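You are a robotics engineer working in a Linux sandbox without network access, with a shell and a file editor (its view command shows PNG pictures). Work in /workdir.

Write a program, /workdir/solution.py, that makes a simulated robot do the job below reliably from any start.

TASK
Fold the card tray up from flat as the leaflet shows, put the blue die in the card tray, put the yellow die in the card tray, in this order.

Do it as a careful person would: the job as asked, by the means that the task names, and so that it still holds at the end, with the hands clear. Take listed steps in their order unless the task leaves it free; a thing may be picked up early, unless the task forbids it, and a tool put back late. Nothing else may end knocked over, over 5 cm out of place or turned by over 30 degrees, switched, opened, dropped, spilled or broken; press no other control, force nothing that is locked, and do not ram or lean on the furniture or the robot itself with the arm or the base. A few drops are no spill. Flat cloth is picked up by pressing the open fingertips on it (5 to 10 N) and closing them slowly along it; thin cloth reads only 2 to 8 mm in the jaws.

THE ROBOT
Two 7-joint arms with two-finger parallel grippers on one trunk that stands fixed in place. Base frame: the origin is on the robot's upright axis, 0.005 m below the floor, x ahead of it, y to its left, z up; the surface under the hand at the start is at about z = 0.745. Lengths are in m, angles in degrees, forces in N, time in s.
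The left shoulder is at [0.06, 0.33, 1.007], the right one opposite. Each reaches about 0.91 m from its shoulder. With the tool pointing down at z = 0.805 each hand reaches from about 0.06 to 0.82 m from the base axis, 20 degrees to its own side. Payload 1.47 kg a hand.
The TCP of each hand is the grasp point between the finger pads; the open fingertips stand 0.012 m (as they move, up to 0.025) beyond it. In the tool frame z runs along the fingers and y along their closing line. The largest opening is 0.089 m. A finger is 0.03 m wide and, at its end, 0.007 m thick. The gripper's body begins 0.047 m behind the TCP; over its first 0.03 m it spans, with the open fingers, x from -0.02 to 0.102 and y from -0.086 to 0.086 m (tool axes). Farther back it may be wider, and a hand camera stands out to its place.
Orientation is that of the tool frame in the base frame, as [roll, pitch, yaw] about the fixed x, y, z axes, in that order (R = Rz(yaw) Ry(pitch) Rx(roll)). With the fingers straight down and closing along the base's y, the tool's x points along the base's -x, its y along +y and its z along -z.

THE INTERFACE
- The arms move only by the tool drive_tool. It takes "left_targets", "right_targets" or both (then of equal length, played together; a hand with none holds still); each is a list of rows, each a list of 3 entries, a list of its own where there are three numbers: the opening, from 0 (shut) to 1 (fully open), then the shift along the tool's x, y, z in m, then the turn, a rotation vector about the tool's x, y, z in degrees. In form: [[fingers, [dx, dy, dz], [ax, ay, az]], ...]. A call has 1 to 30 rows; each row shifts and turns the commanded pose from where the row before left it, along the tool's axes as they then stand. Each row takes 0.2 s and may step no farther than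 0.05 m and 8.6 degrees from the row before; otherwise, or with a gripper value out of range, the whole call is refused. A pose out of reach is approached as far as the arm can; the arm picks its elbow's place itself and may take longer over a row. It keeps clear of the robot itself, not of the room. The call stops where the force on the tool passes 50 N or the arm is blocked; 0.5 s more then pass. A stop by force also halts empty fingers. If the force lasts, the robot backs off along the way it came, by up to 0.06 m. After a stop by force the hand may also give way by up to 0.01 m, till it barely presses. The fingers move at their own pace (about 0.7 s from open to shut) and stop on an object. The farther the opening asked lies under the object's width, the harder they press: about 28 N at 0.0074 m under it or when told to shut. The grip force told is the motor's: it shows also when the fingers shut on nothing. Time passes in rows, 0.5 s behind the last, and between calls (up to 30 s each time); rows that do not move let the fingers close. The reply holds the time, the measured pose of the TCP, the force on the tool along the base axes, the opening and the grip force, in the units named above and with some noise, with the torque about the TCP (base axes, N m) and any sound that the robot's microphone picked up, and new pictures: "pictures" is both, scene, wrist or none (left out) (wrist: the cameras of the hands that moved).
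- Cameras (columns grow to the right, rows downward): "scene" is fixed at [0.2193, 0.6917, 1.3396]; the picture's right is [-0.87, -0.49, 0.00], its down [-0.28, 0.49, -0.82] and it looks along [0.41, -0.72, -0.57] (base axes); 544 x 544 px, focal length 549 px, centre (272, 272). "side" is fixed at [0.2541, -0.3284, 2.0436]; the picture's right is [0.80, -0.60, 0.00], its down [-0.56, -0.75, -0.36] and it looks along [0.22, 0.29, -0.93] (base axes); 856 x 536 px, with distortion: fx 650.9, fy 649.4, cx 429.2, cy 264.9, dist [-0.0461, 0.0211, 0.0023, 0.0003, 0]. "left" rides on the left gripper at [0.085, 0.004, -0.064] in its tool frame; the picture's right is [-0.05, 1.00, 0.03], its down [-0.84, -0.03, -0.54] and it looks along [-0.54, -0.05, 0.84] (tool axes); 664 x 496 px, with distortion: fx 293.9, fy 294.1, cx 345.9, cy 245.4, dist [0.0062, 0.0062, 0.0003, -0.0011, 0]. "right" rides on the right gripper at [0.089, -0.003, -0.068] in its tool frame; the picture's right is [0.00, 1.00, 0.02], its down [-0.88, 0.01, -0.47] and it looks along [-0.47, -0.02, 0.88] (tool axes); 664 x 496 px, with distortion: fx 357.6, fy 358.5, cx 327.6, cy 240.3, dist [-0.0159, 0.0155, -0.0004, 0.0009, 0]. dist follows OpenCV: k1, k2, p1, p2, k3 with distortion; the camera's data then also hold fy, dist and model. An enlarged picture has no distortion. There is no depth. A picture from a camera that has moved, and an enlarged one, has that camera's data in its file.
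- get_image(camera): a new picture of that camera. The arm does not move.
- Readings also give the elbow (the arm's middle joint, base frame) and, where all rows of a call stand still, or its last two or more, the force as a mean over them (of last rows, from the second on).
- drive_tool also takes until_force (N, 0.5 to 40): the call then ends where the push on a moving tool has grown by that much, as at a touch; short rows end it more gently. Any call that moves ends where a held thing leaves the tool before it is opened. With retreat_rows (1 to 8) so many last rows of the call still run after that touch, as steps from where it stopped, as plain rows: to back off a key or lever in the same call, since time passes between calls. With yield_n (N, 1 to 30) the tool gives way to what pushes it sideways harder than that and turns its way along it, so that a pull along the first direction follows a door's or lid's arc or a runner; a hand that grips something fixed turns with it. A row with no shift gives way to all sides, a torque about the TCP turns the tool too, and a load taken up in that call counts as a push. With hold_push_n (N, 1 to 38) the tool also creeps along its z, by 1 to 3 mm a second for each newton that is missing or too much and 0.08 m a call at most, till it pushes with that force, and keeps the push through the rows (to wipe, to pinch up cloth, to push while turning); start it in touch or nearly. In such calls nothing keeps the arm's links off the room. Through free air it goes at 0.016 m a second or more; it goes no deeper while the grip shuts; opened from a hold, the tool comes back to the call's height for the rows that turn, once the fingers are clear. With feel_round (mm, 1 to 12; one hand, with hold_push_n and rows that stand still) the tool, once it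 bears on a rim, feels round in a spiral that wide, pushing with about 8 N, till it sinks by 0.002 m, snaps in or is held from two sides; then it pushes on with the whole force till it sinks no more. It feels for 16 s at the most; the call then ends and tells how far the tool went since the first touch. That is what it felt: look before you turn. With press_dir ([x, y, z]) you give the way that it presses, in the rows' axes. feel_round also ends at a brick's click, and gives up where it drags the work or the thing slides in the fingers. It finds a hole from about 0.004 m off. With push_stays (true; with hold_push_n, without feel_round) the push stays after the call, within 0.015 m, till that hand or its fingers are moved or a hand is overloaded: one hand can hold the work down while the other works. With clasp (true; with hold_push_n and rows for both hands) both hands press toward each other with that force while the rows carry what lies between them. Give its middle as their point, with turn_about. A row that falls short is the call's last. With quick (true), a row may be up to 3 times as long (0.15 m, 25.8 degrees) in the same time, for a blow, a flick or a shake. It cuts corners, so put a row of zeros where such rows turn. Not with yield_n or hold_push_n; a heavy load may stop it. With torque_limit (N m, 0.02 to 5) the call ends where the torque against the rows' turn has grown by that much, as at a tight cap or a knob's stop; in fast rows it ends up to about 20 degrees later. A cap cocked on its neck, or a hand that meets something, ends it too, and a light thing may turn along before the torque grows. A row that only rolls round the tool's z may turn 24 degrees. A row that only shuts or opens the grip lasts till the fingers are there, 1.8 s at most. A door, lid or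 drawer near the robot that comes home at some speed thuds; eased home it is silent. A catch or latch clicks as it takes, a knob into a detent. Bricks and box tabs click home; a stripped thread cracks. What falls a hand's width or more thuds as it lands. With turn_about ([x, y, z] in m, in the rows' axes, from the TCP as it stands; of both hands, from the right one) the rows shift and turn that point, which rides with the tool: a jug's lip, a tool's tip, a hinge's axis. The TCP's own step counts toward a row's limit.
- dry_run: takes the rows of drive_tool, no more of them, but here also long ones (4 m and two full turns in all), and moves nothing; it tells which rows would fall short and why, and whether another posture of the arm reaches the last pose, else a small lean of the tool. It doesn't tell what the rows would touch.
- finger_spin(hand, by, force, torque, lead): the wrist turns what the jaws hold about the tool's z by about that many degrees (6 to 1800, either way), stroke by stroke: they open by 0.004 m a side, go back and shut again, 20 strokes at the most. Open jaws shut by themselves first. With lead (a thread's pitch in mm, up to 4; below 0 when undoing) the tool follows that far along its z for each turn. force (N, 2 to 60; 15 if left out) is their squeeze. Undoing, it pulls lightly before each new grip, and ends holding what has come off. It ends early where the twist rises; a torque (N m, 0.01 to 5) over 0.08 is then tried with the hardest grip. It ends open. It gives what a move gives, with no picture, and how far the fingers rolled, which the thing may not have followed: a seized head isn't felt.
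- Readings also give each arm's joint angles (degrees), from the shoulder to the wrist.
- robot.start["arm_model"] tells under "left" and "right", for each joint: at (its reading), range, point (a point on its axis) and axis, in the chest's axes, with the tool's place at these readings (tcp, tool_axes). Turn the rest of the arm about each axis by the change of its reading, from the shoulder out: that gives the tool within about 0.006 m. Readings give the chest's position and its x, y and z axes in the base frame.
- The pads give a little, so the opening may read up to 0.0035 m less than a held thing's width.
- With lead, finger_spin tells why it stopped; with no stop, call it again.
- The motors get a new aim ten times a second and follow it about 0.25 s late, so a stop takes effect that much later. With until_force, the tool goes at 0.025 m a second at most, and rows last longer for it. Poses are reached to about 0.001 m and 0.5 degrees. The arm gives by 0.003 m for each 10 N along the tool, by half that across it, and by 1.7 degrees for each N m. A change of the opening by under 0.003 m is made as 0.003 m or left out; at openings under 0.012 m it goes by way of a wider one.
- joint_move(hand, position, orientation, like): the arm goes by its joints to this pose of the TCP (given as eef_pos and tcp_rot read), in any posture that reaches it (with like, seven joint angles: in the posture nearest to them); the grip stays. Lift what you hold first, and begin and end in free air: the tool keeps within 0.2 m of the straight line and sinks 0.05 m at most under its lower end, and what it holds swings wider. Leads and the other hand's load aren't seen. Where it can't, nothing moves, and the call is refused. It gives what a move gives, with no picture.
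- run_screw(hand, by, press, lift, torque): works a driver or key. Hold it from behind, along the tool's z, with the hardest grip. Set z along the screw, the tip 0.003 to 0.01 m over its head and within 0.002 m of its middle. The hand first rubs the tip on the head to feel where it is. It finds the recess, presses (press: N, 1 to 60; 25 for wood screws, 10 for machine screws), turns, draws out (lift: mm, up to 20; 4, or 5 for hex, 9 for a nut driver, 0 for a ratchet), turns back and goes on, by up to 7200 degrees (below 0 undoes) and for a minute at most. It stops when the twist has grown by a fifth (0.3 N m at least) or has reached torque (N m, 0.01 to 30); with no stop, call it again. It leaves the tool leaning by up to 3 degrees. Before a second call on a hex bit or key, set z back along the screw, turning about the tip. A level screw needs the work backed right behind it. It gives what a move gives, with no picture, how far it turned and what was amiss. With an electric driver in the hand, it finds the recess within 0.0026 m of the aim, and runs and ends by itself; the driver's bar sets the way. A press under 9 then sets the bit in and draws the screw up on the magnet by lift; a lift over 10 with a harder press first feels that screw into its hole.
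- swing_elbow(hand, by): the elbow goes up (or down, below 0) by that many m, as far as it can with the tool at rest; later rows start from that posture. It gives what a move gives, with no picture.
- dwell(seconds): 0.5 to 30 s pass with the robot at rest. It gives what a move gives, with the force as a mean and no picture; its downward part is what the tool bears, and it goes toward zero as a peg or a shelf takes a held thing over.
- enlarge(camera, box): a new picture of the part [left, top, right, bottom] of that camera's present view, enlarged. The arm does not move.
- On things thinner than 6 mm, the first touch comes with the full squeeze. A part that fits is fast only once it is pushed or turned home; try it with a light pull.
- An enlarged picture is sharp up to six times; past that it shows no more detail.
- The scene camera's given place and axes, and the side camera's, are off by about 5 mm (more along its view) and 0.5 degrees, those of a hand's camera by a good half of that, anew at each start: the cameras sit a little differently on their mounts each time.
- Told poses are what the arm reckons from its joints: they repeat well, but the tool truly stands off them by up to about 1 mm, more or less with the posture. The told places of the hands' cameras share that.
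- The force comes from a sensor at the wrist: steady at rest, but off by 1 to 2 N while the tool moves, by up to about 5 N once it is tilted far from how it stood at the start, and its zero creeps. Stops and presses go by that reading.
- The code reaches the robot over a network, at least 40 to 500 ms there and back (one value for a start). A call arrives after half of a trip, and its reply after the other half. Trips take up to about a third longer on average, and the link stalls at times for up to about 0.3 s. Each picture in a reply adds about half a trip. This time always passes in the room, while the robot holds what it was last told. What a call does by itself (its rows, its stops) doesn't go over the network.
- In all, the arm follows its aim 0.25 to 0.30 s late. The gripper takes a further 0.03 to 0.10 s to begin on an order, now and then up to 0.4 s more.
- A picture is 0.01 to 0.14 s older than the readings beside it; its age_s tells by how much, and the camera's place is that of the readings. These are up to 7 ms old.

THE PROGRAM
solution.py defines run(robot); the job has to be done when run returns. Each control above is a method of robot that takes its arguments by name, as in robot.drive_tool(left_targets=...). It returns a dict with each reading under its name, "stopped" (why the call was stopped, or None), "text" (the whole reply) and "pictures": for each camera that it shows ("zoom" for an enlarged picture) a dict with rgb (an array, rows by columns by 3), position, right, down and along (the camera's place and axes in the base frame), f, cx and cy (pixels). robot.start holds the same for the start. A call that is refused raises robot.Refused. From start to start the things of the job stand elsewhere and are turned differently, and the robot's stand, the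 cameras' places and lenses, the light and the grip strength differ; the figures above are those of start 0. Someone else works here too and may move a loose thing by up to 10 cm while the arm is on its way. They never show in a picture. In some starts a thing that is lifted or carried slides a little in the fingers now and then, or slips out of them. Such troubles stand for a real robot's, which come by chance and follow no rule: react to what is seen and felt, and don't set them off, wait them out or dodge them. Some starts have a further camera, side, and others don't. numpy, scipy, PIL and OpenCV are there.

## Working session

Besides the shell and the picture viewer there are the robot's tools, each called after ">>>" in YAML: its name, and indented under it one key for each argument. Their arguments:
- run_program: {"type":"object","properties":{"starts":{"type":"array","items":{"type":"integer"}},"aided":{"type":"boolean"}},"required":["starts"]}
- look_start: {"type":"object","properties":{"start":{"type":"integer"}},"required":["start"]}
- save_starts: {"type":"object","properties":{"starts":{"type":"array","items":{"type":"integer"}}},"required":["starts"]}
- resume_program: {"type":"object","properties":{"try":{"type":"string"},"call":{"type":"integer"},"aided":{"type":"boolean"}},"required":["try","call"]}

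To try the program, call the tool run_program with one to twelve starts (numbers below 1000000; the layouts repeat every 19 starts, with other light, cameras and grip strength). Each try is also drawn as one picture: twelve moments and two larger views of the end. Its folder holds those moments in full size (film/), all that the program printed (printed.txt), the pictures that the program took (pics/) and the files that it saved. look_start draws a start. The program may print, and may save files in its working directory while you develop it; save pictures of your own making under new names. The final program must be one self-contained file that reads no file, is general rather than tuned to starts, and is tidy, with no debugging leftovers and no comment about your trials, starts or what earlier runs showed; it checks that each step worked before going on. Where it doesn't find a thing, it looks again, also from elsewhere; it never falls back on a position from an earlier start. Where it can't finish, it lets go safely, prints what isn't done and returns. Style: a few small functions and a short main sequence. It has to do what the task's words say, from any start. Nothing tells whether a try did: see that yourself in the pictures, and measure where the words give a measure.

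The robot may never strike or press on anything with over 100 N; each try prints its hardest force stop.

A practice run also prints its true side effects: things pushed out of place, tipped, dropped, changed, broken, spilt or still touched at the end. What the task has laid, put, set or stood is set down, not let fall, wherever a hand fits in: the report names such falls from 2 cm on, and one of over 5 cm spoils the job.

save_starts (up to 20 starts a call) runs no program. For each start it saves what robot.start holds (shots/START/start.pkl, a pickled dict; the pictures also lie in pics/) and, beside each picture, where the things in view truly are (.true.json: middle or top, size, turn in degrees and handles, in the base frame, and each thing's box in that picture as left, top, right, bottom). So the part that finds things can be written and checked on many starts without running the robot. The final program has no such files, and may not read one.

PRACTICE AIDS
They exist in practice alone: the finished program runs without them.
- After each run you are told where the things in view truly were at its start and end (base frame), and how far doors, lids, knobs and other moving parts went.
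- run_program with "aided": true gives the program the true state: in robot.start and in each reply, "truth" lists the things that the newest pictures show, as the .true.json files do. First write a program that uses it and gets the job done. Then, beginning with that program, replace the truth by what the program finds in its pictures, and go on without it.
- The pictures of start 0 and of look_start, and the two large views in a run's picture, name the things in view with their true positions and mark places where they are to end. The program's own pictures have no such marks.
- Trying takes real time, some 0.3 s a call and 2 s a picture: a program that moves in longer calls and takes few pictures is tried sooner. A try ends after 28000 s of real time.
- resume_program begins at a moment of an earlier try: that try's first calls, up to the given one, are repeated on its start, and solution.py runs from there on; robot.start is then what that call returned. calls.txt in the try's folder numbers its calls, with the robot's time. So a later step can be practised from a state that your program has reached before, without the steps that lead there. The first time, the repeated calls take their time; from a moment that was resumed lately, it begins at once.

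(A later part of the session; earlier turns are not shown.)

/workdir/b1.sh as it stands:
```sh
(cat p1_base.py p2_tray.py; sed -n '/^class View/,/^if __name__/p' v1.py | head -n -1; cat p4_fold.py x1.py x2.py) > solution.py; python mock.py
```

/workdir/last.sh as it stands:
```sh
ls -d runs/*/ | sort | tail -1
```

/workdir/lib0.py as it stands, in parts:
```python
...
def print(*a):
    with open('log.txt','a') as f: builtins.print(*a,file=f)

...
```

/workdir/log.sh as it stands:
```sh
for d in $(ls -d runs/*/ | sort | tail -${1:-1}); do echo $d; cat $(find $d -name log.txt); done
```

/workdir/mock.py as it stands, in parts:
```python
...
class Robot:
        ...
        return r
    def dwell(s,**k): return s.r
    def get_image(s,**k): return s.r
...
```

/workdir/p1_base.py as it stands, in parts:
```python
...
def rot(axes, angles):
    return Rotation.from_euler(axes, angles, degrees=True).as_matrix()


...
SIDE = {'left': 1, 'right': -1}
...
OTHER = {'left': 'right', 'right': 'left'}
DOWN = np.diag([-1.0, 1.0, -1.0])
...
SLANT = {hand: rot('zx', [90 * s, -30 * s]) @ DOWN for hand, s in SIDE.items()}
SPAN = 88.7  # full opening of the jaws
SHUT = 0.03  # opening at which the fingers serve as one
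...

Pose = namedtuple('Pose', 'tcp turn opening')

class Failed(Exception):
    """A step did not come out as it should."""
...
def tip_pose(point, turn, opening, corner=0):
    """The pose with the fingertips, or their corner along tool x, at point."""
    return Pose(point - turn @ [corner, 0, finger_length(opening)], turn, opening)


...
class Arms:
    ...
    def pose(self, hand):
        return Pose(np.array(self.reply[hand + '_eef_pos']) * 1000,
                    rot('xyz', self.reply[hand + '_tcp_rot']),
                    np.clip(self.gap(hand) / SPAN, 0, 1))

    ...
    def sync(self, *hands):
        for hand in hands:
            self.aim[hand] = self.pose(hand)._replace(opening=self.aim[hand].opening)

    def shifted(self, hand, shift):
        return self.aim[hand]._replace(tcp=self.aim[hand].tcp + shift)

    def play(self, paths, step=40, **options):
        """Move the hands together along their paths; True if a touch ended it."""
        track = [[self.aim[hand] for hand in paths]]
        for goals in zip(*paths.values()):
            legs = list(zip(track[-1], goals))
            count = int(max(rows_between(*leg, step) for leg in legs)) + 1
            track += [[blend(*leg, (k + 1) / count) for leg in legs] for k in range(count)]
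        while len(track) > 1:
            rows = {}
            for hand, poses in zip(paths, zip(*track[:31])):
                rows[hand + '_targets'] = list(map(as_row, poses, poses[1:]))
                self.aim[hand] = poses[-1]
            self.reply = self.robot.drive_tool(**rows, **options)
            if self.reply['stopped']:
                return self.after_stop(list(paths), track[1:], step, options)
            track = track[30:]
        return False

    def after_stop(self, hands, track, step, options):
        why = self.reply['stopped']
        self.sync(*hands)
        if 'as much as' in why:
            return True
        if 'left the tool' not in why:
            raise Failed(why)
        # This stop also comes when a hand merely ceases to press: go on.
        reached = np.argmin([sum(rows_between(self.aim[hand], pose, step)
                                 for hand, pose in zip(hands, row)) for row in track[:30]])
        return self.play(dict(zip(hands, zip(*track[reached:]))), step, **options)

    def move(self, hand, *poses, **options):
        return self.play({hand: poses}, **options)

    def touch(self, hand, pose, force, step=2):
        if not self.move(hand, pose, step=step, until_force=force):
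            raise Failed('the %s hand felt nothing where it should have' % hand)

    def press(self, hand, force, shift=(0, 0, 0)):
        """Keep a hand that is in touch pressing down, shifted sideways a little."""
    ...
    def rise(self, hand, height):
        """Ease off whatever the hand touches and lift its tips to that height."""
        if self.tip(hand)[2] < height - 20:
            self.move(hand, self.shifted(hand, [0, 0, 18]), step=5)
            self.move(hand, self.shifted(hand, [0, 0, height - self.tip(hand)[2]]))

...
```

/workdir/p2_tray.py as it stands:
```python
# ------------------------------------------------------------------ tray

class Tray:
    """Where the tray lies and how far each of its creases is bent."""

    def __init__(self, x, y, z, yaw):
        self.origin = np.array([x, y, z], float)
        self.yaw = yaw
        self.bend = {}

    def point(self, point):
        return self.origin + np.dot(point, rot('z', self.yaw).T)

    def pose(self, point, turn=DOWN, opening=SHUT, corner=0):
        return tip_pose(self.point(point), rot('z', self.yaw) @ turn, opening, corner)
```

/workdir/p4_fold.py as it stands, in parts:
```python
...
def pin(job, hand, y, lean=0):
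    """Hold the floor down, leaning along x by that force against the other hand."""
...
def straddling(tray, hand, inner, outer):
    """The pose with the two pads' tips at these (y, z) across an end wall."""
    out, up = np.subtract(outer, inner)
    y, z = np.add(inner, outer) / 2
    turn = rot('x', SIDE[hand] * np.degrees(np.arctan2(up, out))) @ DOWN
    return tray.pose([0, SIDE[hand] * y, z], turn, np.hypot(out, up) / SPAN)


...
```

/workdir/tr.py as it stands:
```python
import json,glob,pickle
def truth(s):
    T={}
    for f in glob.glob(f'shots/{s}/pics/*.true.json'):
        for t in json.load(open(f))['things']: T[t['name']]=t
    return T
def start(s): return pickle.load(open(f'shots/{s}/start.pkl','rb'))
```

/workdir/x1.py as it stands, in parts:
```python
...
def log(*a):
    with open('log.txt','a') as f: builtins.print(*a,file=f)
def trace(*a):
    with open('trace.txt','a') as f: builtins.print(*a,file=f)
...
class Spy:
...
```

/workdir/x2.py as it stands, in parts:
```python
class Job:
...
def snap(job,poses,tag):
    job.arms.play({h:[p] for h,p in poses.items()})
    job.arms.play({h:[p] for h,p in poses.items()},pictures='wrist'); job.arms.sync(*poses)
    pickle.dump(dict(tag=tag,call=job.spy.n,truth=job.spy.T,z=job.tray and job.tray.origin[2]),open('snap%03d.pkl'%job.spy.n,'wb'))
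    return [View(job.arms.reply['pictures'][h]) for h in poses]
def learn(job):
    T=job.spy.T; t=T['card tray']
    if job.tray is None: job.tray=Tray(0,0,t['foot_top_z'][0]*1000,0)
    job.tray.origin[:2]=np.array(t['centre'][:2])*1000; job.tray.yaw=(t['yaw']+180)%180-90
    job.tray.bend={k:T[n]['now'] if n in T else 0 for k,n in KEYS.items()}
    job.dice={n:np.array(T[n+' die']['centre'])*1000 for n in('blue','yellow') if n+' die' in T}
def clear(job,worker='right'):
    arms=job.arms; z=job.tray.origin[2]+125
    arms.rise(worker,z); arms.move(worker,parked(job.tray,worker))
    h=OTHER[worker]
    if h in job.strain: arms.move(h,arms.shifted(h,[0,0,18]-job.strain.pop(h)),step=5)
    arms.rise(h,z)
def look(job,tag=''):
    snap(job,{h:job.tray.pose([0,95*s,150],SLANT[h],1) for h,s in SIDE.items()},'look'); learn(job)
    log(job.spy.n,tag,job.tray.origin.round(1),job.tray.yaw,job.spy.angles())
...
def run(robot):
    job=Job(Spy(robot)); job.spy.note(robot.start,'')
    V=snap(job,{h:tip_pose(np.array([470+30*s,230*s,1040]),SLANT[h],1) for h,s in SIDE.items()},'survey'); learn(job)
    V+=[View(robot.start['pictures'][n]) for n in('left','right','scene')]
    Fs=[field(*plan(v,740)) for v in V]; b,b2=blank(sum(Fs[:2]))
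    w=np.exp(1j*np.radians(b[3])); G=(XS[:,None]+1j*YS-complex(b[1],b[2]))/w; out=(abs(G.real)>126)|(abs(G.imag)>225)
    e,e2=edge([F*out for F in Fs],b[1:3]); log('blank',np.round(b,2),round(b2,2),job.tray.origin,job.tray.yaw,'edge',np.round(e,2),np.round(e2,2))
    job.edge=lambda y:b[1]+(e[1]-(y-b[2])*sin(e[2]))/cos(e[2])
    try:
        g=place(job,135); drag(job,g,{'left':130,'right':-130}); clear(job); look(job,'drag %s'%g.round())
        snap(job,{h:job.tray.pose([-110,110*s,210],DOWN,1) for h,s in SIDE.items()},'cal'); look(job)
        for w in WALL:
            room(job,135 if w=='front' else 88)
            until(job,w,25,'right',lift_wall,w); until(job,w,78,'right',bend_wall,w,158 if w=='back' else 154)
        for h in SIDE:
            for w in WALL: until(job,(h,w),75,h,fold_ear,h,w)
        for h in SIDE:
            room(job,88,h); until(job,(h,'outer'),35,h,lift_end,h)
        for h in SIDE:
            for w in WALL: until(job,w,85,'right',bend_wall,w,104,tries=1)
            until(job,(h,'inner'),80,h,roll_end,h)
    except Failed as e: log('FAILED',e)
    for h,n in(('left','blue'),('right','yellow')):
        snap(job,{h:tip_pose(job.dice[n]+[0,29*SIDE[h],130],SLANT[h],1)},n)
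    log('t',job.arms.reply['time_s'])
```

View /tmp/a.png

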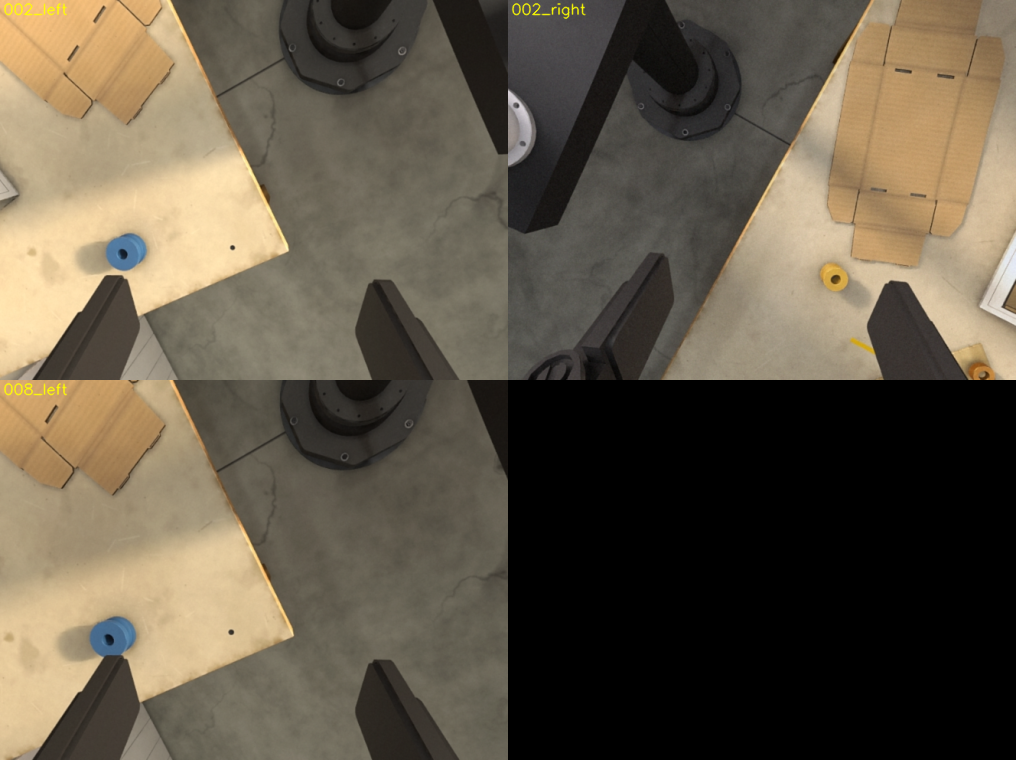

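```bash
cd /workdir && d=$(sh last.sh); cut -c1-300 $d/calls.txt | head -5; python - <<'E'
from tr import *
import numpy as np
np.set_printoptions(suppress=True,linewidth=200)
for n in range(19):
    s=start(n); print(n,*[' '.join('%4.0f'%x for x in s[h+'_joint angles'])+' @'+','.join('%.0f'%(100*x) for x in s[h+'_eef_pos'])+' y%.0f'%s[h+'_tcp_rot'][2]+' el '+','.join('%.0f'%(100*x) for x in s[h+'_elbow'])+' |' for h in('left','right')])
print(start(0)['arm_model']['right'])
E
```

```text
1 4.1 s drive_tool
2 5.0 s drive_tool
3 7.6 s drive_tool
4 12.4 s drive_tool
5 13.2 s drive_tool
0   73  -25  -41  116  -16   84 -144 @42,19,108 y180 el 7,42,129 |   43   -8  -14  113   -2   75 -150 @45,-12,104 y180 el 7,-33,130 |
1   82  -33  -47  117  -23   87 -138 @42,20,108 y180 el 8,46,127 |   47  -17  -10  119   -3   78 -141 @38,-10,106 y180 el 4,-36,130 |
2   25    2    9  114   -0   64 -146 @46,6,97 y-180 el 11,30,130 |   80  -39  -61  130  -35   75 -145 @45,-29,97 y180 el 8,-50,125 |
3   94  -36  -68  122  -34   77 -140 @47,25,99 y-180 el 12,48,125 |   66  -21  -38  125  -14   72 -146 @43,-18,102 y180 el 6,-40,130 |
4   49  -13  -22  122   -5   70 -151 @44,15,101 y180 el 6,36,130 |   94  -35  -64  121  -32   78 -138 @46,-22,101 y180 el 12,-48,126 |
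5  -11    8  -28   99    4   74  140 @47,64,102 y180 el 14,37,129 |   64  -35  -36  124  -20   86 -146 @39,-25,107 y-180 el 3,-46,127 |
6   72  -35  -50  130  -27   77 -146 @42,27,101 y180 el 6,48,127 |   34   -6   -5  120   -0   66 -151 @45,-12,98 y-180 el 8,-32,130 |
7   48  -11  -19  114   -4   76 -150 @44,14,105 y-180 el 7,34,130 |   74  -41  -55  128  -33   80 -147 @44,-31,101 y180 el 6,-50,125 |
8   72  -25  -43  125  -18   74 -143 @42,19,102 y180 el 7,43,129 |   35   -6   -6  119   -1   67 -151 @45,-12,100 y180 el 8,-32,130 |
9   72  -25  -42  120  -17   79 -143 @42,19,105 y-180 el 7,43,129 |   44   -8  -15  115   -2   73 -150 @45,-12,103 y180 el 8,-33,130 |
10   49  -13  -22  119   -5   74 -150 @44,15,103 y-180 el 6,36,130 |   83  -45  -52  123  -34   88 -138 @42,-27,105 y-180 el 8,-52,124 |
11   50  -14  -23  121   -6   72 -150 @43,16,103 y-180 el 6,36,130 |   65  -25  -37  122  -15   79 -146 @42,-20,105 y-180 el 5,-42,129 |
12   50  -14  -23  117   -6   76 -150 @43,16,105 y180 el 6,36,130 |  -54   30   74   99  -30   75 -153 @59,-27,98 y180 el 19,-43,125 |
13   66  -18  -37  121  -11   74 -147 @43,17,103 y180 el 7,39,130 |   92  -31  -55  120  -25   80 -135 @43,-17,103 y-180 el 11,-46,127 |
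14  -39  -14   -6  129   -2   65  136 @34,61,98 y-180 el 4,32,130 |   59  -11  -28  112   -5   78 -148 @44,-13,106 y180 el 8,-35,130 |
15   47  -10  -19  118   -4   72 -150 @44,14,102 y-180 el 7,34,130 |   90  -39  -61  124  -34   80 -137 @45,-23,101 y180 el 11,-49,125 |
16  -28    8  -14  100    2   72  137 @45,67,101 y-180 el 13,38,129 |  111  -43  -84  104  -44   84 -146 @56,-30,100 y-180 el 18,-50,122 |
17   43  -20   -8  120   -2   80 -144 @37,12,107 y-180 el 3,37,130 |  101  -28  -72  118  -28   73 -141 @48,-20,99 y-180 el 13,-44,127 |
18   52  -16  -25  120   -7   75 -150 @43,17,104 y-180 el 6,37,130 |   96  -34  -65  124  -32   75 -136 @46,-21,99 y-180 el 12,-47,126 |
{'at': [43.04, -8.36, -13.88, 113.01, -2.03, 75.09, -150.06], 'range': [[-175.0, 175.0], [-116.0, 118.0], [-175.0, 175.0], [-3.0, 181.0], [-175.0, 175.0], [-95.0, 178.0], [-175.0, 175.0]], 'point': [[0.06, -0.33, 0.0], [0.06, -0.33, 0.0], [0.0289, -0.3591, 0.2899], [0.0743, -0.3338, 0.2973], [0.3801, -0.1617, 0.2842], [0.3801, -0.1617, 0.2842], [0.4461, -0.1238, 0.1872]], 'axis': [[0.0, 0.0, 1.0], [-0.6826, 0.7308, 0.0], [-0.1062, -0.0992, 0.9894], [-0.4891, 0.8715, 0.0349], [0.8384, 0.4808, -0.2568], [-0.4974, 0.8675, 0.0006], [0.0001, 0.0008, -1.0]], 'slides': [False, False, False, False, False, False, False], 'tcp': [0.4461, -0.1237, 0.0374], 'tool_axes': [[-1.0, 0.002, -0.0001], [0.002, 1.0, 0.0008], [0.0001, 0.0008, -1.0]]}
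```

```bash
cd /workdir && cat > ik.py <<'E'
from tr import *
import numpy as np
from scipy.spatial.transform import Rotation as R
from scipy.optimize import least_squares
np.set_printoptions(suppress=True,linewidth=200)
M=start(0)['arm_model']
def fk(h,q):
    m=M[h]; p=np.array(m['tcp']); A=np.array(m['tool_axes']).T; e=np.array(m['point'][3])
    for i in range(6,-1,-1):
        Q=R.from_rotvec(np.array(m['axis'][i])*(q[i]-m['at'][i]),degrees=True).as_matrix(); o=np.array(m['point'][i]); p=o+Q@(p-o); A=Q@A
        if i<3: e=o+Q@(e-o)
    return (p+[0,0,1.007])*1000,A,(e+[0,0,1.007])*1000
def ik(h,pose,q0,j3):
    def f(q):
        p,A,e=fk(h,q); return np.r_[p-pose.tcp,R.from_matrix(A.T@pose.turn).as_rotvec(degrees=True)*3,q[2]-j3]
    r=least_squares(f,q0); return r.x.round(),fk(h,r.x)[2].round(),round(r.cost,1)
if __name__=='__main__':
    from solution import *
    for h,s in SIDE.items():
        for j3 in(0,-20,-40):
            print(h,ik(h,tip_pose(np.array([470+30*s,230*s,1040]),SLANT[h],1),[40,-10,-20,110,0,75,-60],j3),ik(h,tip_pose(np.array([490,42*s,745]),SLANT[h],.16),[40,-10,-20,110,0,75,-60],j3),ik(h,tip_pose(np.array([380,0,745]),DOWN,.16),[40,-10,-20,110,0,75,-150],j3))
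E
python ik.py
```

```text
left (array([  -3.,   -7.,    0.,  115.,   31.,   76., -101.]), array([  76.,  331., 1304.]), np.float64(0.0)) (array([  27.,   24.,   -0.,  126.,   61.,   31., -117.]), array([ 208.,  255., 1254.]), np.float64(0.0)) (array([  46.,   18.,   -0.,  131.,   -0.,   31., -134.]), array([ 157.,  229., 1270.]), np.float64(0.0))
left (array([  19.,   -8.,  -20.,  115.,   29.,   74., -100.]), array([  75.,  344., 1304.]), np.float64(0.0)) (array([  45.,   25.,  -20.,  125.,   69.,   37., -121.]), array([ 192.,  222., 1251.]), np.float64(0.0)) (array([  66.,   19.,  -20.,  131.,   12.,   32., -143.]), array([ 133.,  206., 1268.]), np.float64(0.0))
left (array([ 41., -10., -40., 116.,  25.,  73., -97.]), array([  75.,  361., 1303.]), np.float64(0.0)) (array([  63.,   30.,  -40.,  124.,   77.,   46., -124.]), array([ 172.,  182., 1239.]), np.float64(0.0)) (array([  87.,   24.,  -40.,  130.,   27.,   35., -154.]), array([ 102.,  178., 1259.]), np.float64(0.0))
right (array([  -3.,  -19.,   -0.,  126.,   31.,   76., -102.]), array([  16., -328., 1301.]), np.float64(0.0)) (array([  27.,   24.,    0.,  126.,   61.,   31., -117.]), array([ 208., -255., 1254.]), np.float64(0.0)) (array([  46.,   18.,   -0.,  131.,   -0.,   31., -134.]), array([ 157., -229., 1270.]), np.float64(0.0))
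right (array([ 20., -20., -20., 127.,  24.,  73., -96.]), array([  15., -366., 1299.]), np.float64(0.0)) (array([  45.,   25.,  -20.,  125.,   69.,   37., -121.]), array([ 192., -222., 1251.]), np.float64(0.0)) (array([  66.,   19.,  -20.,  131.,   12.,   32., -143.]), array([ 133., -206., 1268.]), np.float64(0.0))
right (array([ 45., -26., -40., 128.,  14.,  69., -87.]), array([  18., -419., 1288.]), np.float64(0.0)) (array([  63.,   30.,  -40.,  124.,   77.,   46., -124.]), array([ 172., -182., 1239.]), np.float64(0.0)) (array([  87.,   24.,  -40.,  130.,   27.,   35., -154.]), array([ 102., -178., 1259.]), np.float64(0.0))
```

```bash
cd /workdir && python - <<'E'
s=open('p1_base.py').read()
s=s.replace('''            track = track[30:]
        return False
''','''            if any(np.linalg.norm(self.pose(hand).tcp - self.aim[hand].tcp) > 35 for hand in paths):
                self.sync(*paths)
                raise Failed('a hand fell short of its aim')
            track = track[30:]
        return False
''')
s=s.replace('''    def touch(self''','''    def swing(self, hand, pose):
        """Go to a pose in free air by the joints, ending in the working posture."""
        angles = Rotation.from_matrix(pose.turn).as_euler('xyz', degrees=True)
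        self.reply = self.robot.joint_move(hand=hand, position=(pose.tcp / 1000).tolist(),
                                           orientation=angles.tolist(), like=POSTURE)
        self.sync(hand)

    def touch(self''')
s=s.replace('''SPAN = 88.7''','''POSTURE = [20, -10, -20, 120, 28, 74, -100]  # elbow up, wrist free to turn both ways
SPAN = 88.7''')
open('p1_base.py','w').write(s)
s=open('x2.py').read()
s=s.replace('''    V=snap(job,{h:tip_pose(np.array([470+30*s,230*s,1040]),SLANT[h],1) for h,s in SIDE.items()},'survey'); learn(job)
''','''    P={h:tip_pose(np.array([470+30*s,230*s,1040]),SLANT[h],1) for h,s in SIDE.items()}
    for h in P: job.arms.swing(h,P[h])
    V=snap(job,P,'survey'); learn(job); log(*[np.round(job.arms.reply[h+'_joint angles']) for h in SIDE])
''')
open('x2.py','w').write(s)
s=open('x1.py').read()
s=s.replace("""        return r
    def __getattr__""","""        with open('text.txt','a') as f: builtins.print('##',s.n,r['text'],file=f)
        return r
    def __getattr__""")
open('x1.py','w').write(s)
s=open('mock.py').read()
s=s.replace("    def dwell(","    def joint_move(s,**k): json.dumps(k); return s.r\n    def dwell(")
open('mock.py','w').write(s)
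E
sh b1.sh
```

```text
ok 360
```

>>> run_program:
  starts: [16]
  aided: true

```text
start 16: the program ran to its end; ended at 742 s after 374 calls; force stops 0; side effects: none; picture: runs/032_start16/film.png
truly, at the start (base frame, m): card tray middle [0.634, -0.039, 0.736], turned -70.0 degrees; blue die middle [0.71, 0.342, 0.747], turned 121.0 degrees; card tray inside top [0.638, -0.038, 0.738], turned -70.0 degrees; yellow die middle [0.638, -0.297, 0.746], turned -105.0 degrees; card tray right front ear middle [0.593, -0.183, 0.736], turned to 0.0 degrees (shut 90.0, open 0.0); card tray right inner wall middle [0.696, -0.213, 0.736], turned to 0.0 degrees (shut 90.0, open 0.0); card tray right wall top middle [0.686, -0.185, 0.736], turned to 0.0 degrees (shut 90.0, open 0.0); card tray right outer wall middle [0.676, -0.157, 0.736], turned to 0.0 degrees (shut 90.0, open 0.0); card tray front wall middle [0.551, -0.069, 0.736], turned to 0.0 degrees (shut 90.0, open 0.0); card tray right back ear middle [0.757, -0.125, 0.736], turned to 0.0 degrees (shut 90.0, open 0.0); thick washer middle [0.827, -0.458, 0.745], turned -40.0 degrees; roller pin middle [0.862, -0.417, 0.76], turned -40.0 degrees; bar stop middle [0.902, -0.37, 0.771], turned -40.0 degrees; card tray back wall middle [0.717, -0.01, 0.736], turned to 0.0 degrees (shut 90.0, open 0.0); pin holder middle [0.882, -0.393, 0.743], turned -40.0 degrees; forming die middle [0.794, -0.555, 0.746], turned -85.0 degrees
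truly, at the end (base frame, m): card tray middle [0.567, -0.017, 0.736], turned -84.0 degrees; blue die middle [0.71, 0.342, 0.747], turned 121.0 degrees; card tray inside top [0.571, -0.017, 0.738], turned -84.0 degrees; yellow die middle [0.638, -0.297, 0.746], turned -105.0 degrees; card tray right inner wall middle [0.583, -0.171, 0.801], turned to 1.3 degrees (shut 90.0, open 0.0); card tray right wall top middle [0.581, -0.153, 0.778], turned to 3.7 degrees (shut 90.0, open 0.0); card tray right outer wall middle [0.579, -0.133, 0.756], turned to 47.1 degrees (shut 90.0, open 0.0); card tray right back ear middle [0.614, -0.111, 0.764], turned to 83.6 degrees (shut 90.0, open 0.0); card tray right front ear middle [0.541, -0.117, 0.763], turned to 86.6 degrees (shut 90.0, open 0.0); thick washer middle [0.827, -0.458, 0.745], turned -40.0 degrees; roller pin middle [0.862, -0.417, 0.76], turned -40.0 degrees; bar stop middle [0.902, -0.37, 0.771], turned -40.0 degrees; pin holder middle [0.882, -0.393, 0.743], turned -40.0 degrees; forming die middle [0.794, -0.555, 0.746], turned -85.0 degrees; card tray left wall top middle [0.554, 0.112, 0.781], turned to 54.3 degrees (shut 90.0, open 0.0); thrust ring middle [0.937, -0.328, 0.746], turned -40.0 degrees
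truly, parts that move: card tray right front ear turns from 90 (shut) to 0 (open) degrees: 0 at the start, -27.9 to 149.1 on the way, 86.6 at the end; card tray right inner wall turns from 90 (shut) to 0 (open) degrees: 0 at the start, 0 to 12.1 on the way, 1.3 at the end; card tray right wall top turns from 90 (shut) to 0 (open) degrees: 0 at the start, 0 to 15.5 on the way, 3.7 at the end; card tray right outer wall turns from 90 (shut) to 0 (open) degrees: 0 at the start, 0 to 90.5 on the way, 47.1 at the end; card tray front wall turns from 90 (shut) to 0 (open) degrees: 0 at the start, 0 to 146.6 on the way, 85.9 at the end; card tray right back ear turns from 90 (shut) to 0 (open) degrees: 0 at the start, -27.9 to 144.1 on the way, 83.6 at the end; card tray back wall turns from 90 (shut) to 0 (open) degrees: 0 at the start, 0 to 146.5 on the way, 85.5 at the end; card tray left inner wall turns from 90 (shut) to 0 (open) degrees: 0 at the start, 0 to 72.8 on the way, 36.3 at the end
```

```bash
cd /workdir; sh log.sh
```

```text
runs/032_start16/
[ 22.  -8. -23. 115.  28.  74. -99.] [ 12. -19. -12. 126.  27.  74. -98.]
blank [  0.99 636.   -40.    20.  ] 0.38 [634. -39. 735.] 20.0 edge [   0.41 -162.     -1.5 ] [   0.09 -206.      6.  ]
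17 drag [609. -35.] [624.  -37.  734.6] 8.0 0 0 | 0 0 0 0 | -0 0 0 | -0 0 -0
21  [624.  -37.  734.6] 8.0 0 0 | 0 0 0 0 | -0 0 0 | -0 0 -0
31 slide [609. -35.] [614.  -34.  734.6] 9.0 0 0 | 0 0 0 0 | 0 0 0 | 0 0 -0
56 lift_wall('front',) [618.  -35.  734.6] 10.0 41 0 | 0 0 0 0 | 0 0 -0 | 0 0 -0
73 bend_wall('front', 154) [620.  -36.  734.6] 10.0 87 0 | -13 0 -13 0 | 0 0 -0 | 0 0 -0
83 slide [562. -35.] [574.  -34.  734.5] 11.0 87 0 | -13 0 -13 0 | 0 0 -0 | 0 0 -0
106 lift_wall('back',) [570.  -36.  734.5] 8.0 87 42 | -13 0 -13 0 | 0 0 -0 | 0 0 -0
122 bend_wall('back', 158) [572.  -36.  734.5] 8.0 87 87 | -13 -13 -13 -13 | 0 0 -0 | 0 0 -0
142 fold_ear('left', 'front') [574.  -37.  734.5] 8.0 82 87 | 88 -13 -13 -13 | 0 0 -0 | 0 0 -0
162 fold_ear('left', 'back') [575.  -36.  734.5] 8.0 82 80 | 88 84 -13 -13 | 0 0 -0 | 0 0 -0
   failed: stopped in row 6 (left hand): the held thing left the tool; the commanded pose is now the measured o
171 fold_ear('right', 'front') [577.  -37.  734.5] 8.0 82 80 | 88 84 -13 -13 | 0 0 -0 | 0 0 -0
190 fold_ear('right', 'front') [577.  -38.  734.5] 8.0 83 80 | 88 84 87 -13 | 0 0 -0 | 0 0 -0
   failed: stopped in row 5 (left hand): the held thing left the tool; the commanded pose is now the measured o
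199 fold_ear('right', 'back') [578.  -39.  734.5] 8.0 83 80 | 88 84 87 -13 | 0 0 -0 | 0 0 -0
218 fold_ear('right', 'back') [580.  -40.  734.5] 8.0 83 82 | 88 84 87 84 | 0 0 -0 | 0 0 -0
228 slide [562. -35.] [567.  -35.  734.7] 8.0 83 82 | 88 84 87 84 | 0 0 -0 | 0 0 -0
255 lift_end('left',) [568.  -35.  734.7] 8.0 83 82 | 88 84 87 84 | 48 12 1 | 0 0 -0
265 slide [563. -12.] [565.  -17.  734.6] 8.0 83 82 | 88 84 87 84 | 47 12 1 | 0 0 -0
293 lift_end('right',) [567.  -16.  734.6] 8.0 83 82 | 88 84 87 84 | 47 12 1 | 49 4 1
   failed: stopped in row 5 (left hand): the held thing left the tool; the commanded pose is now the measured o
302 bend_wall('front', 104) [568.  -17.  734.6] 8.0 83 82 | 88 84 87 84 | 47 12 1 | 48 4 1
317 bend_wall('back', 104) [565.  -18.  734.6] 6.0 83 87 | 88 84 87 84 | 47 12 1 | 47 4 1
   failed: the inner wall did not come down
340 roll_end('left',) [565.  -18.  734.6] 6.0 86 86 | 88 84 87 84 | 52 54 32 | 47 4 1
   failed: stopped in row 6 (right hand): the held thing left the tool; the commanded pose is now the measured 
349 roll_end('left',) [567.  -18.  734.6] 6.0 86 86 | 88 84 87 84 | 51 54 32 | 47 4 1
   failed: the inner wall did not come down
370 roll_end('left',) [567.  -17.  734.6] 6.0 86 86 | 88 84 87 84 | 52 54 36 | 47 4 1
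FAILED ('left', 'inner')
t 742.2
```

```bash
cd /workdir && cat > tr.sh <<'E'
# usage: tr.sh run from to
d=$(ls -d runs/$1*); awk -v a=$2 -v b=$3 '$1>=a && $1<=b' $d/trace.txt | sed 's/-0\([, ]\)/0\1/g'
E
sh tr.sh 032 5 9;  sh tr.sh 032 23 25; sh tr.sh 032 164 167; sh tr.sh 032 320 333 | sed 's/ e[-0-9,]*//g'; sh tr.sh 032 354 361 | sed 's/ e[-0-9,]*//g'; d=$(sh last.sh); grep -A8 '^## 166' $d/text.txt | cut -c1-400
```

```text
5 t15 L -6,117,30 f 0,0,0 g2 e-2,-1,0 R 6,-118,31 f 0,0,0 g2 e1,0,1 [ 0 0 | 0 0 0 0 | 0 0 0 | 0 0 0 ] 0,0,1 20 
6 t18 L -6,117,11 f 0,0,0 g2 e-1,-1,23 R 6,-117,31 f 0,0,0 g2 e1,0,1 [ 0 0 | 0 0 0 0 | 0 0 0 | 0 0 0 ] 0,0,1 20 stopped in row 12 (left hand):
7 t21 L -6,116,11 f 0,0,0 g2 e0,0,0 R 6,-117,10 f 0,0,0 g2 e1,0,22 [ 0 0 | 0 0 0 0 | 0 0 0 | 0 0 0 ] 0,0,1 20 stopped in row 12 (right hand)
8 t25 L 16,119,10 f -3,0,9 g0 e0,-3,5 R -58,-99,10 f 3,-2,6 g0 e4,-1,5 [ 0 0 | 0 0 0 0 | 0 0 0 | 0 0 0 ] -7,4,1 9 
9 t26 L 18,121,18 f 0,0,0 g2 e0,0,-5 R -62,-97,17 f 0,0,0 g2 e0,0,-5 [ 0 0 | 0 0 0 0 | 0 0 0 | 0 0 0 ] -9,5,1 8 stopped in row 4 (right hand):
23 t49 L -2,0,11 f 0,0,0 g3 e0,0,23 R 0,-190,140 f 0,0,0 g36 e0,0,0 [ 0 0 | 0 0 0 0 | 0 0 0 | 0 0 0 ] 0,0,1 8 stopped in row 11 (left hand):
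24 t51 L -12,5,11 f 2,-1,5 g0 e2,1,6 R 0,-190,140 f 0,0,0 g36 e0,0,0 [ 0 0 | 0 0 0 0 | 0 0 0 | 0 0 0 ] -8,3,1 9 
25 t52 L -15,5,19 f 0,-1,0 g2 e-1,0,-4 R 0,-190,140 f 0,0,0 g36 e0,0,0 [ 0 0 | 0 0 0 0 | 0 0 0 | 0 0 0 ] -9,4,1 9 stopped in row 4 (left hand): 
164 t352 L 0,46,11 f 0,0,1 g14 e0,0,16 R 0,-191,140 f 0,0,0 g36 e0,0,0 [ 82 80 | 88 84 -13 -13 | 0 0 0 | 0 0 0 ] 1,0,1 8 stopped in row 7 (left hand): 
165 t354 L 2,45,11 f -8,7,29 g16 e2,-1,-1 R 0,-190,141 f 0,0,0 g36 e0,0,1 [ 82 80 | 88 84 -13 -13 | 0 0 0 | 0 0 0 ] 2,-1,1 8 
166 t355 L 1,46,11 f 0,1,4 g14 e-1,1,0 R 1,-190,140 f 0,0,0 g36 e1,0,0 [ 82 80 | 88 84 -13 -13 | 0 0 0 | 0 0 0 ] 2,-1,1 8 stopped in row 6 (left hand): 
167 t356 L 0,46,11 f 0,1,3 g14 e0,0,0 R 0,-190,140 f 0,0,0 g36 e0,0,0 [ 82 80 | 88 84 -13 -13 | 0 0 0 | 0 0 0 ] 2,-1,1 8 
320 t642 L -1,190,140 f 0,0,0 g35 R 2,-34,10 f -10,-5,27 g16 [ 83 87 | 88 84 87 84 | 47 12 1 | 47 4 1 ] 1,0,1 6 
321 t644 L -1,190,140 f 0,0,0 g35 R 1,-34,10 f -3,0,28 g14 [ 83 87 | 88 84 87 84 | 47 12 1 | 47 4 1 ] 1,0,1 6 
322 t645 L -1,190,140 f 0,0,0 g35 R 1,-34,10 f -2,0,28 g14 [ 83 87 | 88 84 87 84 | 47 12 1 | 47 4 1 ] 1,0,1 6 
323 t649 L -1,214,58 f 0,0,0 g44 R 0,-34,10 f -2,0,27 g14 [ 83 87 | 88 84 87 84 | 47 12 1 | 47 4 1 ] 1,0,1 6 
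324 t656 L 0,88,65 f 0,1,2 g48 R 0,-34,10 f -1,1,27 g14 [ 82 86 | 90 90 87 84 | 90 36 12 | 47 4 1 ] 1,0,1 6 
325 t657 L -1,84,55 f 0,0,3 g44 R 0,-34,10 f -1,1,27 g15 [ 83 86 | 90 90 87 84 | 90 59 12 | 47 4 1 ] 1,0,1 6 
326 t658 L 0,83,49 f 0,-1,3 g42 R 0,-34,10 f -1,1,27 g15 [ 83 86 | 90 90 87 84 | 90 72 16 | 47 4 1 ] 1,0,1 6 
327 t659 L -1,83,41 f -2,0,3 g39 R 0,-34,10 f -1,1,27 g15 [ 84 86 | 90 90 87 84 | 90 87 16 | 47 4 1 ] 1,0,1 6 
328 t661 L 1,87,24 f 1,0,4 g25 R 0,-34,10 f -1,0,27 g15 [ 86 86 | 90 90 87 84 | 90 98 53 | 47 4 1 ] 1,0,1 6 
329 t662 L 1,90,24 f 2,-4,0 g20 R 0,-34,10 f -1,1,27 g15 [ 86 86 | 89 89 87 84 | 89 97 63 | 47 4 1 ] 1,0,1 6 
330 t663 L 1,91,24 f 3,-6,-1 g20 R 0,-34,10 f -2,0,27 g15 [ 86 86 | 89 89 87 84 | 89 94 67 | 47 4 1 ] 1,0,1 6 
331 t664 L 0,94,20 f 0,-1,1 g42 R 0,-34,10 f -2,0,27 g15 [ 86 86 | 89 89 87 84 | 89 97 56 | 47 4 1 ] 1,0,1 6 
332 t666 L 0,94,38 f -1,-2,1 g42 R 0,-34,10 f -2,0,27 g15 [ 86 86 | 89 89 87 84 | 86 84 50 | 47 4 1 ] 1,0,1 6 
333 t668 L 0,95,109 f 0,0,0 g42 R 0,-34,10 f -2,0,27 g15 [ 86 86 | 88 84 87 84 | 52 54 32 | 47 4 1 ] 1,0,1 6 
354 t706 L -1,214,56 f 0,0,0 g44 R -1,-34,9 f -3,1,28 g16 [ 86 86 | 88 84 87 84 | 51 54 32 | 47 4 1 ] 1,0,1 6 
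355 t713 L 0,85,56 f -1,1,0 g44 R -1,-34,9 f -3,1,27 g16 [ 86 85 | 89 89 87 84 | 85 54 32 | 47 4 1 ] 1,0,1 6 
356 t714 L 0,84,49 f -1,0,1 g42 R -1,-34,9 f -3,1,27 g16 [ 86 85 | 89 89 87 84 | 86 61 34 | 47 4 1 ] 1,0,1 6 
357 t715 L 0,83,42 f -1,0,1 g39 R -1,-34,9 f -3,1,28 g16 [ 86 85 | 89 89 87 84 | 88 70 38 | 47 4 1 ] 1,0,1 6 
358 t717 L 0,88,26 f -1,2,4 g25 R -1,-34,9 f -2,1,27 g16 [ 86 85 | 90 90 87 84 | 90 94 57 | 47 4 1 ] 1,0,1 6 
359 t718 L 0,91,25 f 3,-3,0 g20 R -1,-34,9 f -3,1,28 g16 [ 86 86 | 89 89 87 84 | 89 96 65 | 47 4 1 ] 1,0,1 6 
360 t719 L 0,92,25 f 2,-3,0 g18 R -1,-34,9 f -3,1,28 g16 [ 86 86 | 89 89 87 84 | 89 90 73 | 47 4 1 ] 1,1,1 6 
361 t721 L 0,94,22 f -1,-2,1 g41 R -1,-34,9 f -3,1,28 g16 [ 86 86 | 89 89 87 84 | 88 92 60 | 47 4 1 ] 1,1,1 6 
## 166 time_s: 355.3
left_eef_pos: [0.5672, 0.0222, 0.7672]
left_tcp_rot: [-178.9, -30.7, -82.8]
left_ft_force: [-0.5, 0.8, 3.6]
left_mean force: [-0.84, -1.44, 23.91]
left_torque: [0.15, -0.01, 0.05]
left_opening: 0.014
left_grasp_force: 0.2
left_joint angles: [13.6, 34.1, 14.8, 112.4, 47.0, 23.4, -99.8]
```

```bash
cd /workdir && python - <<'E'
s=open('p1_base.py').read()
s=s.replace('''        self.sync(hand)
        if self.reply['stopped']:
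            raise Failed(self.reply['stopped'])
''','''        self.sync(hand)
        if LET_GO in (self.reply['stopped'] or '') and np.any(shift):
            self.press(hand, force)
        elif self.reply['stopped']:
            raise Failed(self.reply['stopped'])
''')
s=s.replace("if 'left the tool' not in why","if LET_GO not in why").replace("if 'as much as' in why","if TOUCHED in why")
s=s.replace('''Pose = namedtuple''','''TOUCHED, LET_GO = 'as much as', 'left the tool'  # how the robot words these stops

Pose = namedtuple''')
s=s.replace("per N\n\nTOUCHED","per N\nTOUCHED")
open('p1_base.py','w').write(s)
E
cat > y1.py <<'E'
def head(job,hand,pinned=False):
    arms, tray = job.arms, job.tray
    pose = partial(straddling, tray, hand)
    if not pinned: pin(job, OTHER[hand], 34)
    if tray.bend[hand, 'top'] + tray.bend[hand, 'inner'] < 60:
        over = (200, 75), (165, 78), (137, 93), (108, 100), (84, 96), (74, 85)
    else:
        over = (200, 72), (110, 72), (88, 74)
    over = [pose((y, z), (y + 29, z - 34)) for y, z in ((215, 130), *over)]
    arms.move(hand, *over[:2])
    arms.move(hand, *over[2:], pose((69, 77), (104, 46)), pose((67, 67), (103, 42)), step=5)
    do(job,hand,(66, 57, 102, 37),(66, 48, 101, 32),(66, 39, 100.5, 28), (69, 30, 100, 24))
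def do(job,hand,*W,step=5):
    for w in W: job.arms.move(hand,straddling(job.tray,hand,w[:2],w[2:]),step=step)
def tail(job,hand):
    arms, tray, side = job.arms, job.tray, SIDE[hand]
    gap = arms.gap(hand)
    if gap < 12:
        arms.move(hand, tray.pose([0, 102 * side, 21], DOWN, 0))
        for y, z in ((107, 20), (108, 10), (95, 14)): arms.move(hand, tray.pose([0, y * side, z], DOWN, 0.16), step=4)
    arms.move(hand, *[tray.pose([0, 95 * side, 20], DOWN, min(1, (gap + 22) / SPAN))] * 3)
    arms.rise(hand, tray.origin[2] + 110)
    if gap<12:
        arms.move(hand, *(tray.pose([0, 95 * side, z]) for z in (110, 110, 64)))
        arms.move(hand, tray.pose([0, 95 * side, 48]), until_force=3,step=2)
        arms.move(hand, arms.shifted(hand, [0, 0, -14]), step=2)
    clear(job,hand); look(job,'roll')
def resumed(robot,z):
    job=Job(Spy(robot)); job.spy.get_image(camera='left'); job.spy.get_image(camera='right'); job.spy.get_image(camera='side'); job.tray=Tray(0,0,z,0); learn(job); return job
def pinch(job,h,y,z,lean=0): job.arms.move(h,*[job.tray.pose([0,y*SIDE[h],z],rot('x',-lean*SIDE[h])@DOWN,0)]*3)
E
cat > y2.py <<'E'
def run(robot):
    job=resumed(robot,734.6)
    h='left'; head(job,h); do(job,h,(70,20,100,17),(70,11,100,11),(72,15,102,15),(77,17,102,17),(82,19,102,19),(86,21,102,21),step=2); pinch(job,h,95,22); tail(job,h)
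    h='right'; head(job,h); do(job,h,(70,20,100,17),(70,11,100,11),(76,15,106,15),(82,18,112,18),(88,20,112,20),(94,22,112,22),step=2); pinch(job,h,102,22); tail(job,h)
E
cat > b2.sh <<'E'
(cat p1_base.py p2_tray.py; sed -n '/^class View/,/^if __name__/p' v1.py | head -n -1; cat p4_fold.py x1.py x2.py y1.py y2.py) > solution.py; python mock.py
E
cat > tw.py <<'E'
# roll lines only, worker only
import sys,re,glob
d=sorted(glob.glob('runs/'+(sys.argv[1] if len(sys.argv)>1 else '')+'*'))[-1]
for l in open(d+'/trace.txt'):
    m=re.match(r'(\d+) t\d+ L (\S+) f (\S+) (g\S+) e\S+ R (\S+) f (\S+) (g\S+) e\S+ \[ (.*) \] (\S+) \S+ ?(.*)',re.sub(r'-0\b','0',l))
    A=m[8].split(' | ')
    for k,i in((2,2),(5,3)):
        x,y,z=map(int,m[k].split(','))
        if abs(x)<8 and 70<abs(y)<115 and z<62 and A[i].split()[0]!='-' and int(A[i].split()[0])>60: print(m[1],'LR'[i-2],abs(y),z,'f',m[k+1],m[k+2],A[0],'|',A[i],'d',m[9],m[10][-12:] if 'heard' in m[10] else '')
E
sh b2.sh; sed -n '317,319p' runs/032*/calls.txt
```

```text
ok 68
317 635.9 s drive_tool
318 638.1 s drive_tool
319 639.9 s drive_tool
```

>>> resume_program:
  try: "runs/032_start16"
  call: 317
  aided: true

```text
start 16: the program crashed; ended at 734 s after 61 calls; force stops 1, the hardest at 50 N; side effects: card tray is still touched; card tray right side is still touched; card tray right inner is still touched; picture: runs/033_start16/film.png
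truly, at the start (base frame, m): card tray middle [0.634, -0.039, 0.736], turned -70.0 degrees; blue die middle [0.71, 0.342, 0.747], turned 121.0 degrees; card tray inside top [0.638, -0.038, 0.738], turned -70.0 degrees; yellow die middle [0.638, -0.297, 0.746], turned -105.0 degrees; card tray right front ear middle [0.593, -0.183, 0.736], turned to 0.0 degrees (shut 90.0, open 0.0); card tray right inner wall middle [0.696, -0.213, 0.736], turned to 0.0 degrees (shut 90.0, open 0.0); card tray right wall top middle [0.686, -0.185, 0.736], turned to 0.0 degrees (shut 90.0, open 0.0); card tray right outer wall middle [0.676, -0.157, 0.736], turned to 0.0 degrees (shut 90.0, open 0.0); card tray front wall middle [0.551, -0.069, 0.736], turned to 0.0 degrees (shut 90.0, open 0.0); card tray right back ear middle [0.757, -0.125, 0.736], turned to 0.0 degrees (shut 90.0, open 0.0); thick washer middle [0.827, -0.458, 0.745], turned -40.0 degrees; roller pin middle [0.862, -0.417, 0.76], turned -40.0 degrees; bar stop middle [0.902, -0.37, 0.771], turned -40.0 degrees; card tray back wall middle [0.717, -0.01, 0.736], turned to 0.0 degrees (shut 90.0, open 0.0); pin holder middle [0.882, -0.393, 0.743], turned -40.0 degrees; forming die middle [0.794, -0.555, 0.746], turned -85.0 degrees
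truly, at the end (base frame, m): card tray middle [0.567, -0.022, 0.736], turned -84.0 degrees; blue die middle [0.71, 0.342, 0.747], turned 121.0 degrees; card tray inside top [0.571, -0.021, 0.738], turned -84.0 degrees; yellow die middle [0.638, -0.297, 0.746], turned -105.0 degrees; card tray right wall top middle [0.577, -0.117, 0.789], turned to 97.5 degrees (shut 90.0, open 0.0); card tray right inner wall middle [0.576, -0.104, 0.764], turned to 62.1 degrees (shut 90.0, open 0.0); card tray right outer wall middle [0.578, -0.12, 0.763], turned to 88.9 degrees (shut 90.0, open 0.0); card tray right front ear middle [0.542, -0.12, 0.762], turned to 89.5 degrees (shut 90.0, open 0.0); card tray left inner wall middle [0.557, 0.069, 0.763], turned to 86.8 degrees (shut 90.0, open 0.0); card tray right back ear middle [0.612, -0.112, 0.762], turned to 89.5 degrees (shut 90.0, open 0.0); card tray left outer wall middle [0.556, 0.076, 0.763], turned to 89.5 degrees (shut 90.0, open 0.0); card tray left wall top middle [0.557, 0.073, 0.789], turned to 92.4 degrees (shut 90.0, open 0.0); card tray left front ear middle [0.522, 0.069, 0.762], turned to 89.5 degrees (shut 90.0, open 0.0); card tray left back ear middle [0.592, 0.077, 0.762], turned to 89.5 degrees (shut 90.0, open 0.0); card tray front wall middle [0.505, -0.028, 0.763], turned to 88.1 degrees (shut 90.0, open 0.0); card tray back wall middle [0.629, -0.015, 0.763], turned to 88.0 degrees (shut 90.0, open 0.0)
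truly, parts that move: card tray right front ear turns from 90 (shut) to 0 (open) degrees: 0 at the start, -27.9 to 149.1 on the way, 89.5 at the end; card tray right inner wall turns from 90 (shut) to 0 (open) degrees: 0 at the start, 0 to 62.1 on the way, 62.1 at the end; card tray right wall top turns from 90 (shut) to 0 (open) degrees: 0 at the start, 0 to 99.9 on the way, 97.5 at the end; card tray right outer wall turns from 90 (shut) to 0 (open) degrees: 0 at the start, 0 to 90.5 on the way, 88.9 at the end; card tray front wall turns from 90 (shut) to 0 (open) degrees: 0 at the start, 0 to 146.6 on the way, 88.1 at the end; card tray right back ear turns from 90 (shut) to 0 (open) degrees: 0 at the start, -27.9 to 144.1 on the way, 89.5 at the end; card tray back wall turns from 90 (shut) to 0 (open) degrees: 0 at the start, 0 to 146.5 on the way, 88 at the end; card tray left inner wall turns from 90 (shut) to 0 (open) degrees: 0 at the start, 0 to 108.7 on the way, 86.8 at the end
Traceback (most recent call last):
  File "solution.py", line 564, in run
    h='right'; head(job,h); do(job,h,(70,20,100,17),(70,11,100,11),(76,15,106,15),(82,18,112,18),(88,20,112,20),(94,22,112,22),step=2); pinch(job,h,102,22); tail(job,h)
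                            ~~^^^^^^^^^^^^^^^^^^^^^^^^^^^^^^^^^^^^^^^^^^^^^^^^^^^^^^^^^^^^^^^^^^^^^^^^^^^^^^^^^^^^^^^^^^^^^^^^^^^^^^^^
  File "solution.py", line 544, in do
    for w in W: job.arms.move(hand,straddling(job.tray,hand,w[:2],w[2:]),step=step)
                ~~~~~~~~~~~~~^^^^^^^^^^^^^^^^^^^^^^^^^^^^^^^^^^^^^^^^^^^^^^^^^^^^^^
  File "solution.py", line 145, in move
    return self.play({hand: poses}, **options)
           ~~~~~~~~~^^^^^^^^^^^^^^^^^^^^^^^^^^
  File "solution.py", line 125, in play
    return self.after_stop(list(paths), track[1:], step, options)
           ~~~~~~~~~~~~~~~^^^^^^^^^^^^^^^^^^^^^^^^^^^^^^^^^^^^^^^
  File "solution.py", line 138, in after_stop
    raise Failed(why)
<run_path>.Failed: stopped in row 2 (left hand): the force on the tool passed its limit at 50 N (the readings are from after the stop); the commanded pose is now the measured one
```

```bash
cd /workdir && sh log.sh; python tw.py
```

```text
runs/033_start16/
42 roll [566.  -17.  734.6] 6.0 88 88 | 90 90 87 84 | 89 92 87 | 47 4 1
10 L 85 55 f -1,0,3 g43 83 86 | 90 60 12 d 1,0,1 
11 L 83 48 f 0,0,3 g41 83 86 | 90 74 14 d 1,0,1 
12 L 83 41 f -1,0,3 g38 84 86 | 90 88 15 d 1,0,1 
13 L 83 35 f -1,0,4 g36 86 86 | 90 98 19 d 1,0,1 
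14 L 84 30 f 0,-1,1 g32 86 86 | 90 99 33 d 1,0,1 
15 L 85 28 f 0,-1,3 g32 86 86 | 90 99 36 d 1,0,1 
16 L 86 19 f 0,1,4 g28 86 86 | 90 99 51 d 1,0,1 
17 L 85 12 f 0,-1,1 g31 86 86 | 90 99 53 d 1,0,1 
18 L 85 12 f 0,-1,2 g31 86 86 | 90 99 54 d 1,0,1 
19 L 87 15 f 0,-2,0 g31 86 86 | 90 98 55 d 1,0,1 
20 L 89 16 f 0,-3,0 g26 86 86 | 90 98 60 d 1,0,1 
21 L 89 17 f 2,-6,0 g23 86 86 | 89 97 62 d 1,0,1 
22 L 92 18 f 1,-5,0 g18 86 86 | 89 81 86 d 1,0,1 
23 L 96 20 f -3,1,-1 g9 86 86 | 90 72 109 d 1,1,1 
24 L 96 20 f 2,-9,-5 g9 86 86 | 90 71 109 d 1,1,1 
25 L 100 20 f 1,-11,-5 g16 86 86 | 90 72 108 d 1,1,1 
26 L 99 16 f -2,-9,5 g16 86 86 | 90 81 100 d 1,1,1 click, click
27 L 95 13 f 0,0,0 g14 88 87 | 90 81 98 d 1,1,1 
28 L 95 20 f -1,0,0 g31 88 87 | 90 81 98 d 1,1,1 
29 L 95 38 f 0,0,0 g31 88 87 | 90 81 98 d 1,1,1 
32 L 95 57 f 0,0,0 g3 88 88 | 90 81 98 d 1,1,1 
33 L 93 55 f -7,5,22 g0 88 88 | 90 93 88 d 1,1,1 
34 L 96 61 f 0,0,0 g3 88 88 | 89 92 87 d 1,1,1 
35 L 95 61 f 0,0,0 g3 88 88 | 89 92 87 d 1,1,1 
50 R 84 54 f -1,0,2 g45 88 88 | 90 60 13 d 1,-1,1 
51 R 85 46 f 0,0,2 g42 88 88 | 88 81 11 d 1,-1,1 
52 R 84 40 f -1,0,2 g37 88 88 | 90 96 10 d 1,-1,1 
53 R 83 35 f -1,0,4 g37 88 88 | 90 100 16 d 1,-1,1 
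54 R 85 28 f 0,0,-1 g31 88 88 | 90 100 36 d 1,-1,1 
55 R 85 28 f -3,-1,3 g31 88 88 | 90 100 36 d 1,-1,1 
56 R 85 21 f -1,-1,3 g30 88 88 | 90 100 45 d 1,-1,1 
57 R 85 13 f -1,-1,4 g30 88 88 | 90 100 52 d 1,-1,1 
58 R 89 14 f 0,2,-1 g30 88 88 | 90 99 57 d 1,-1,1 
59 R 94 18 f 0,5,-1 g31 88 88 | 89 98 61 d 1,-1,1 
60 R 93 20 f 0,9,-2 g26 88 88 | 89 98 61 d 1,-1,1 
61 R 94 22 f -2,-2,4 g21 88 88 | 89 98 62 d 0,-5,1 
```

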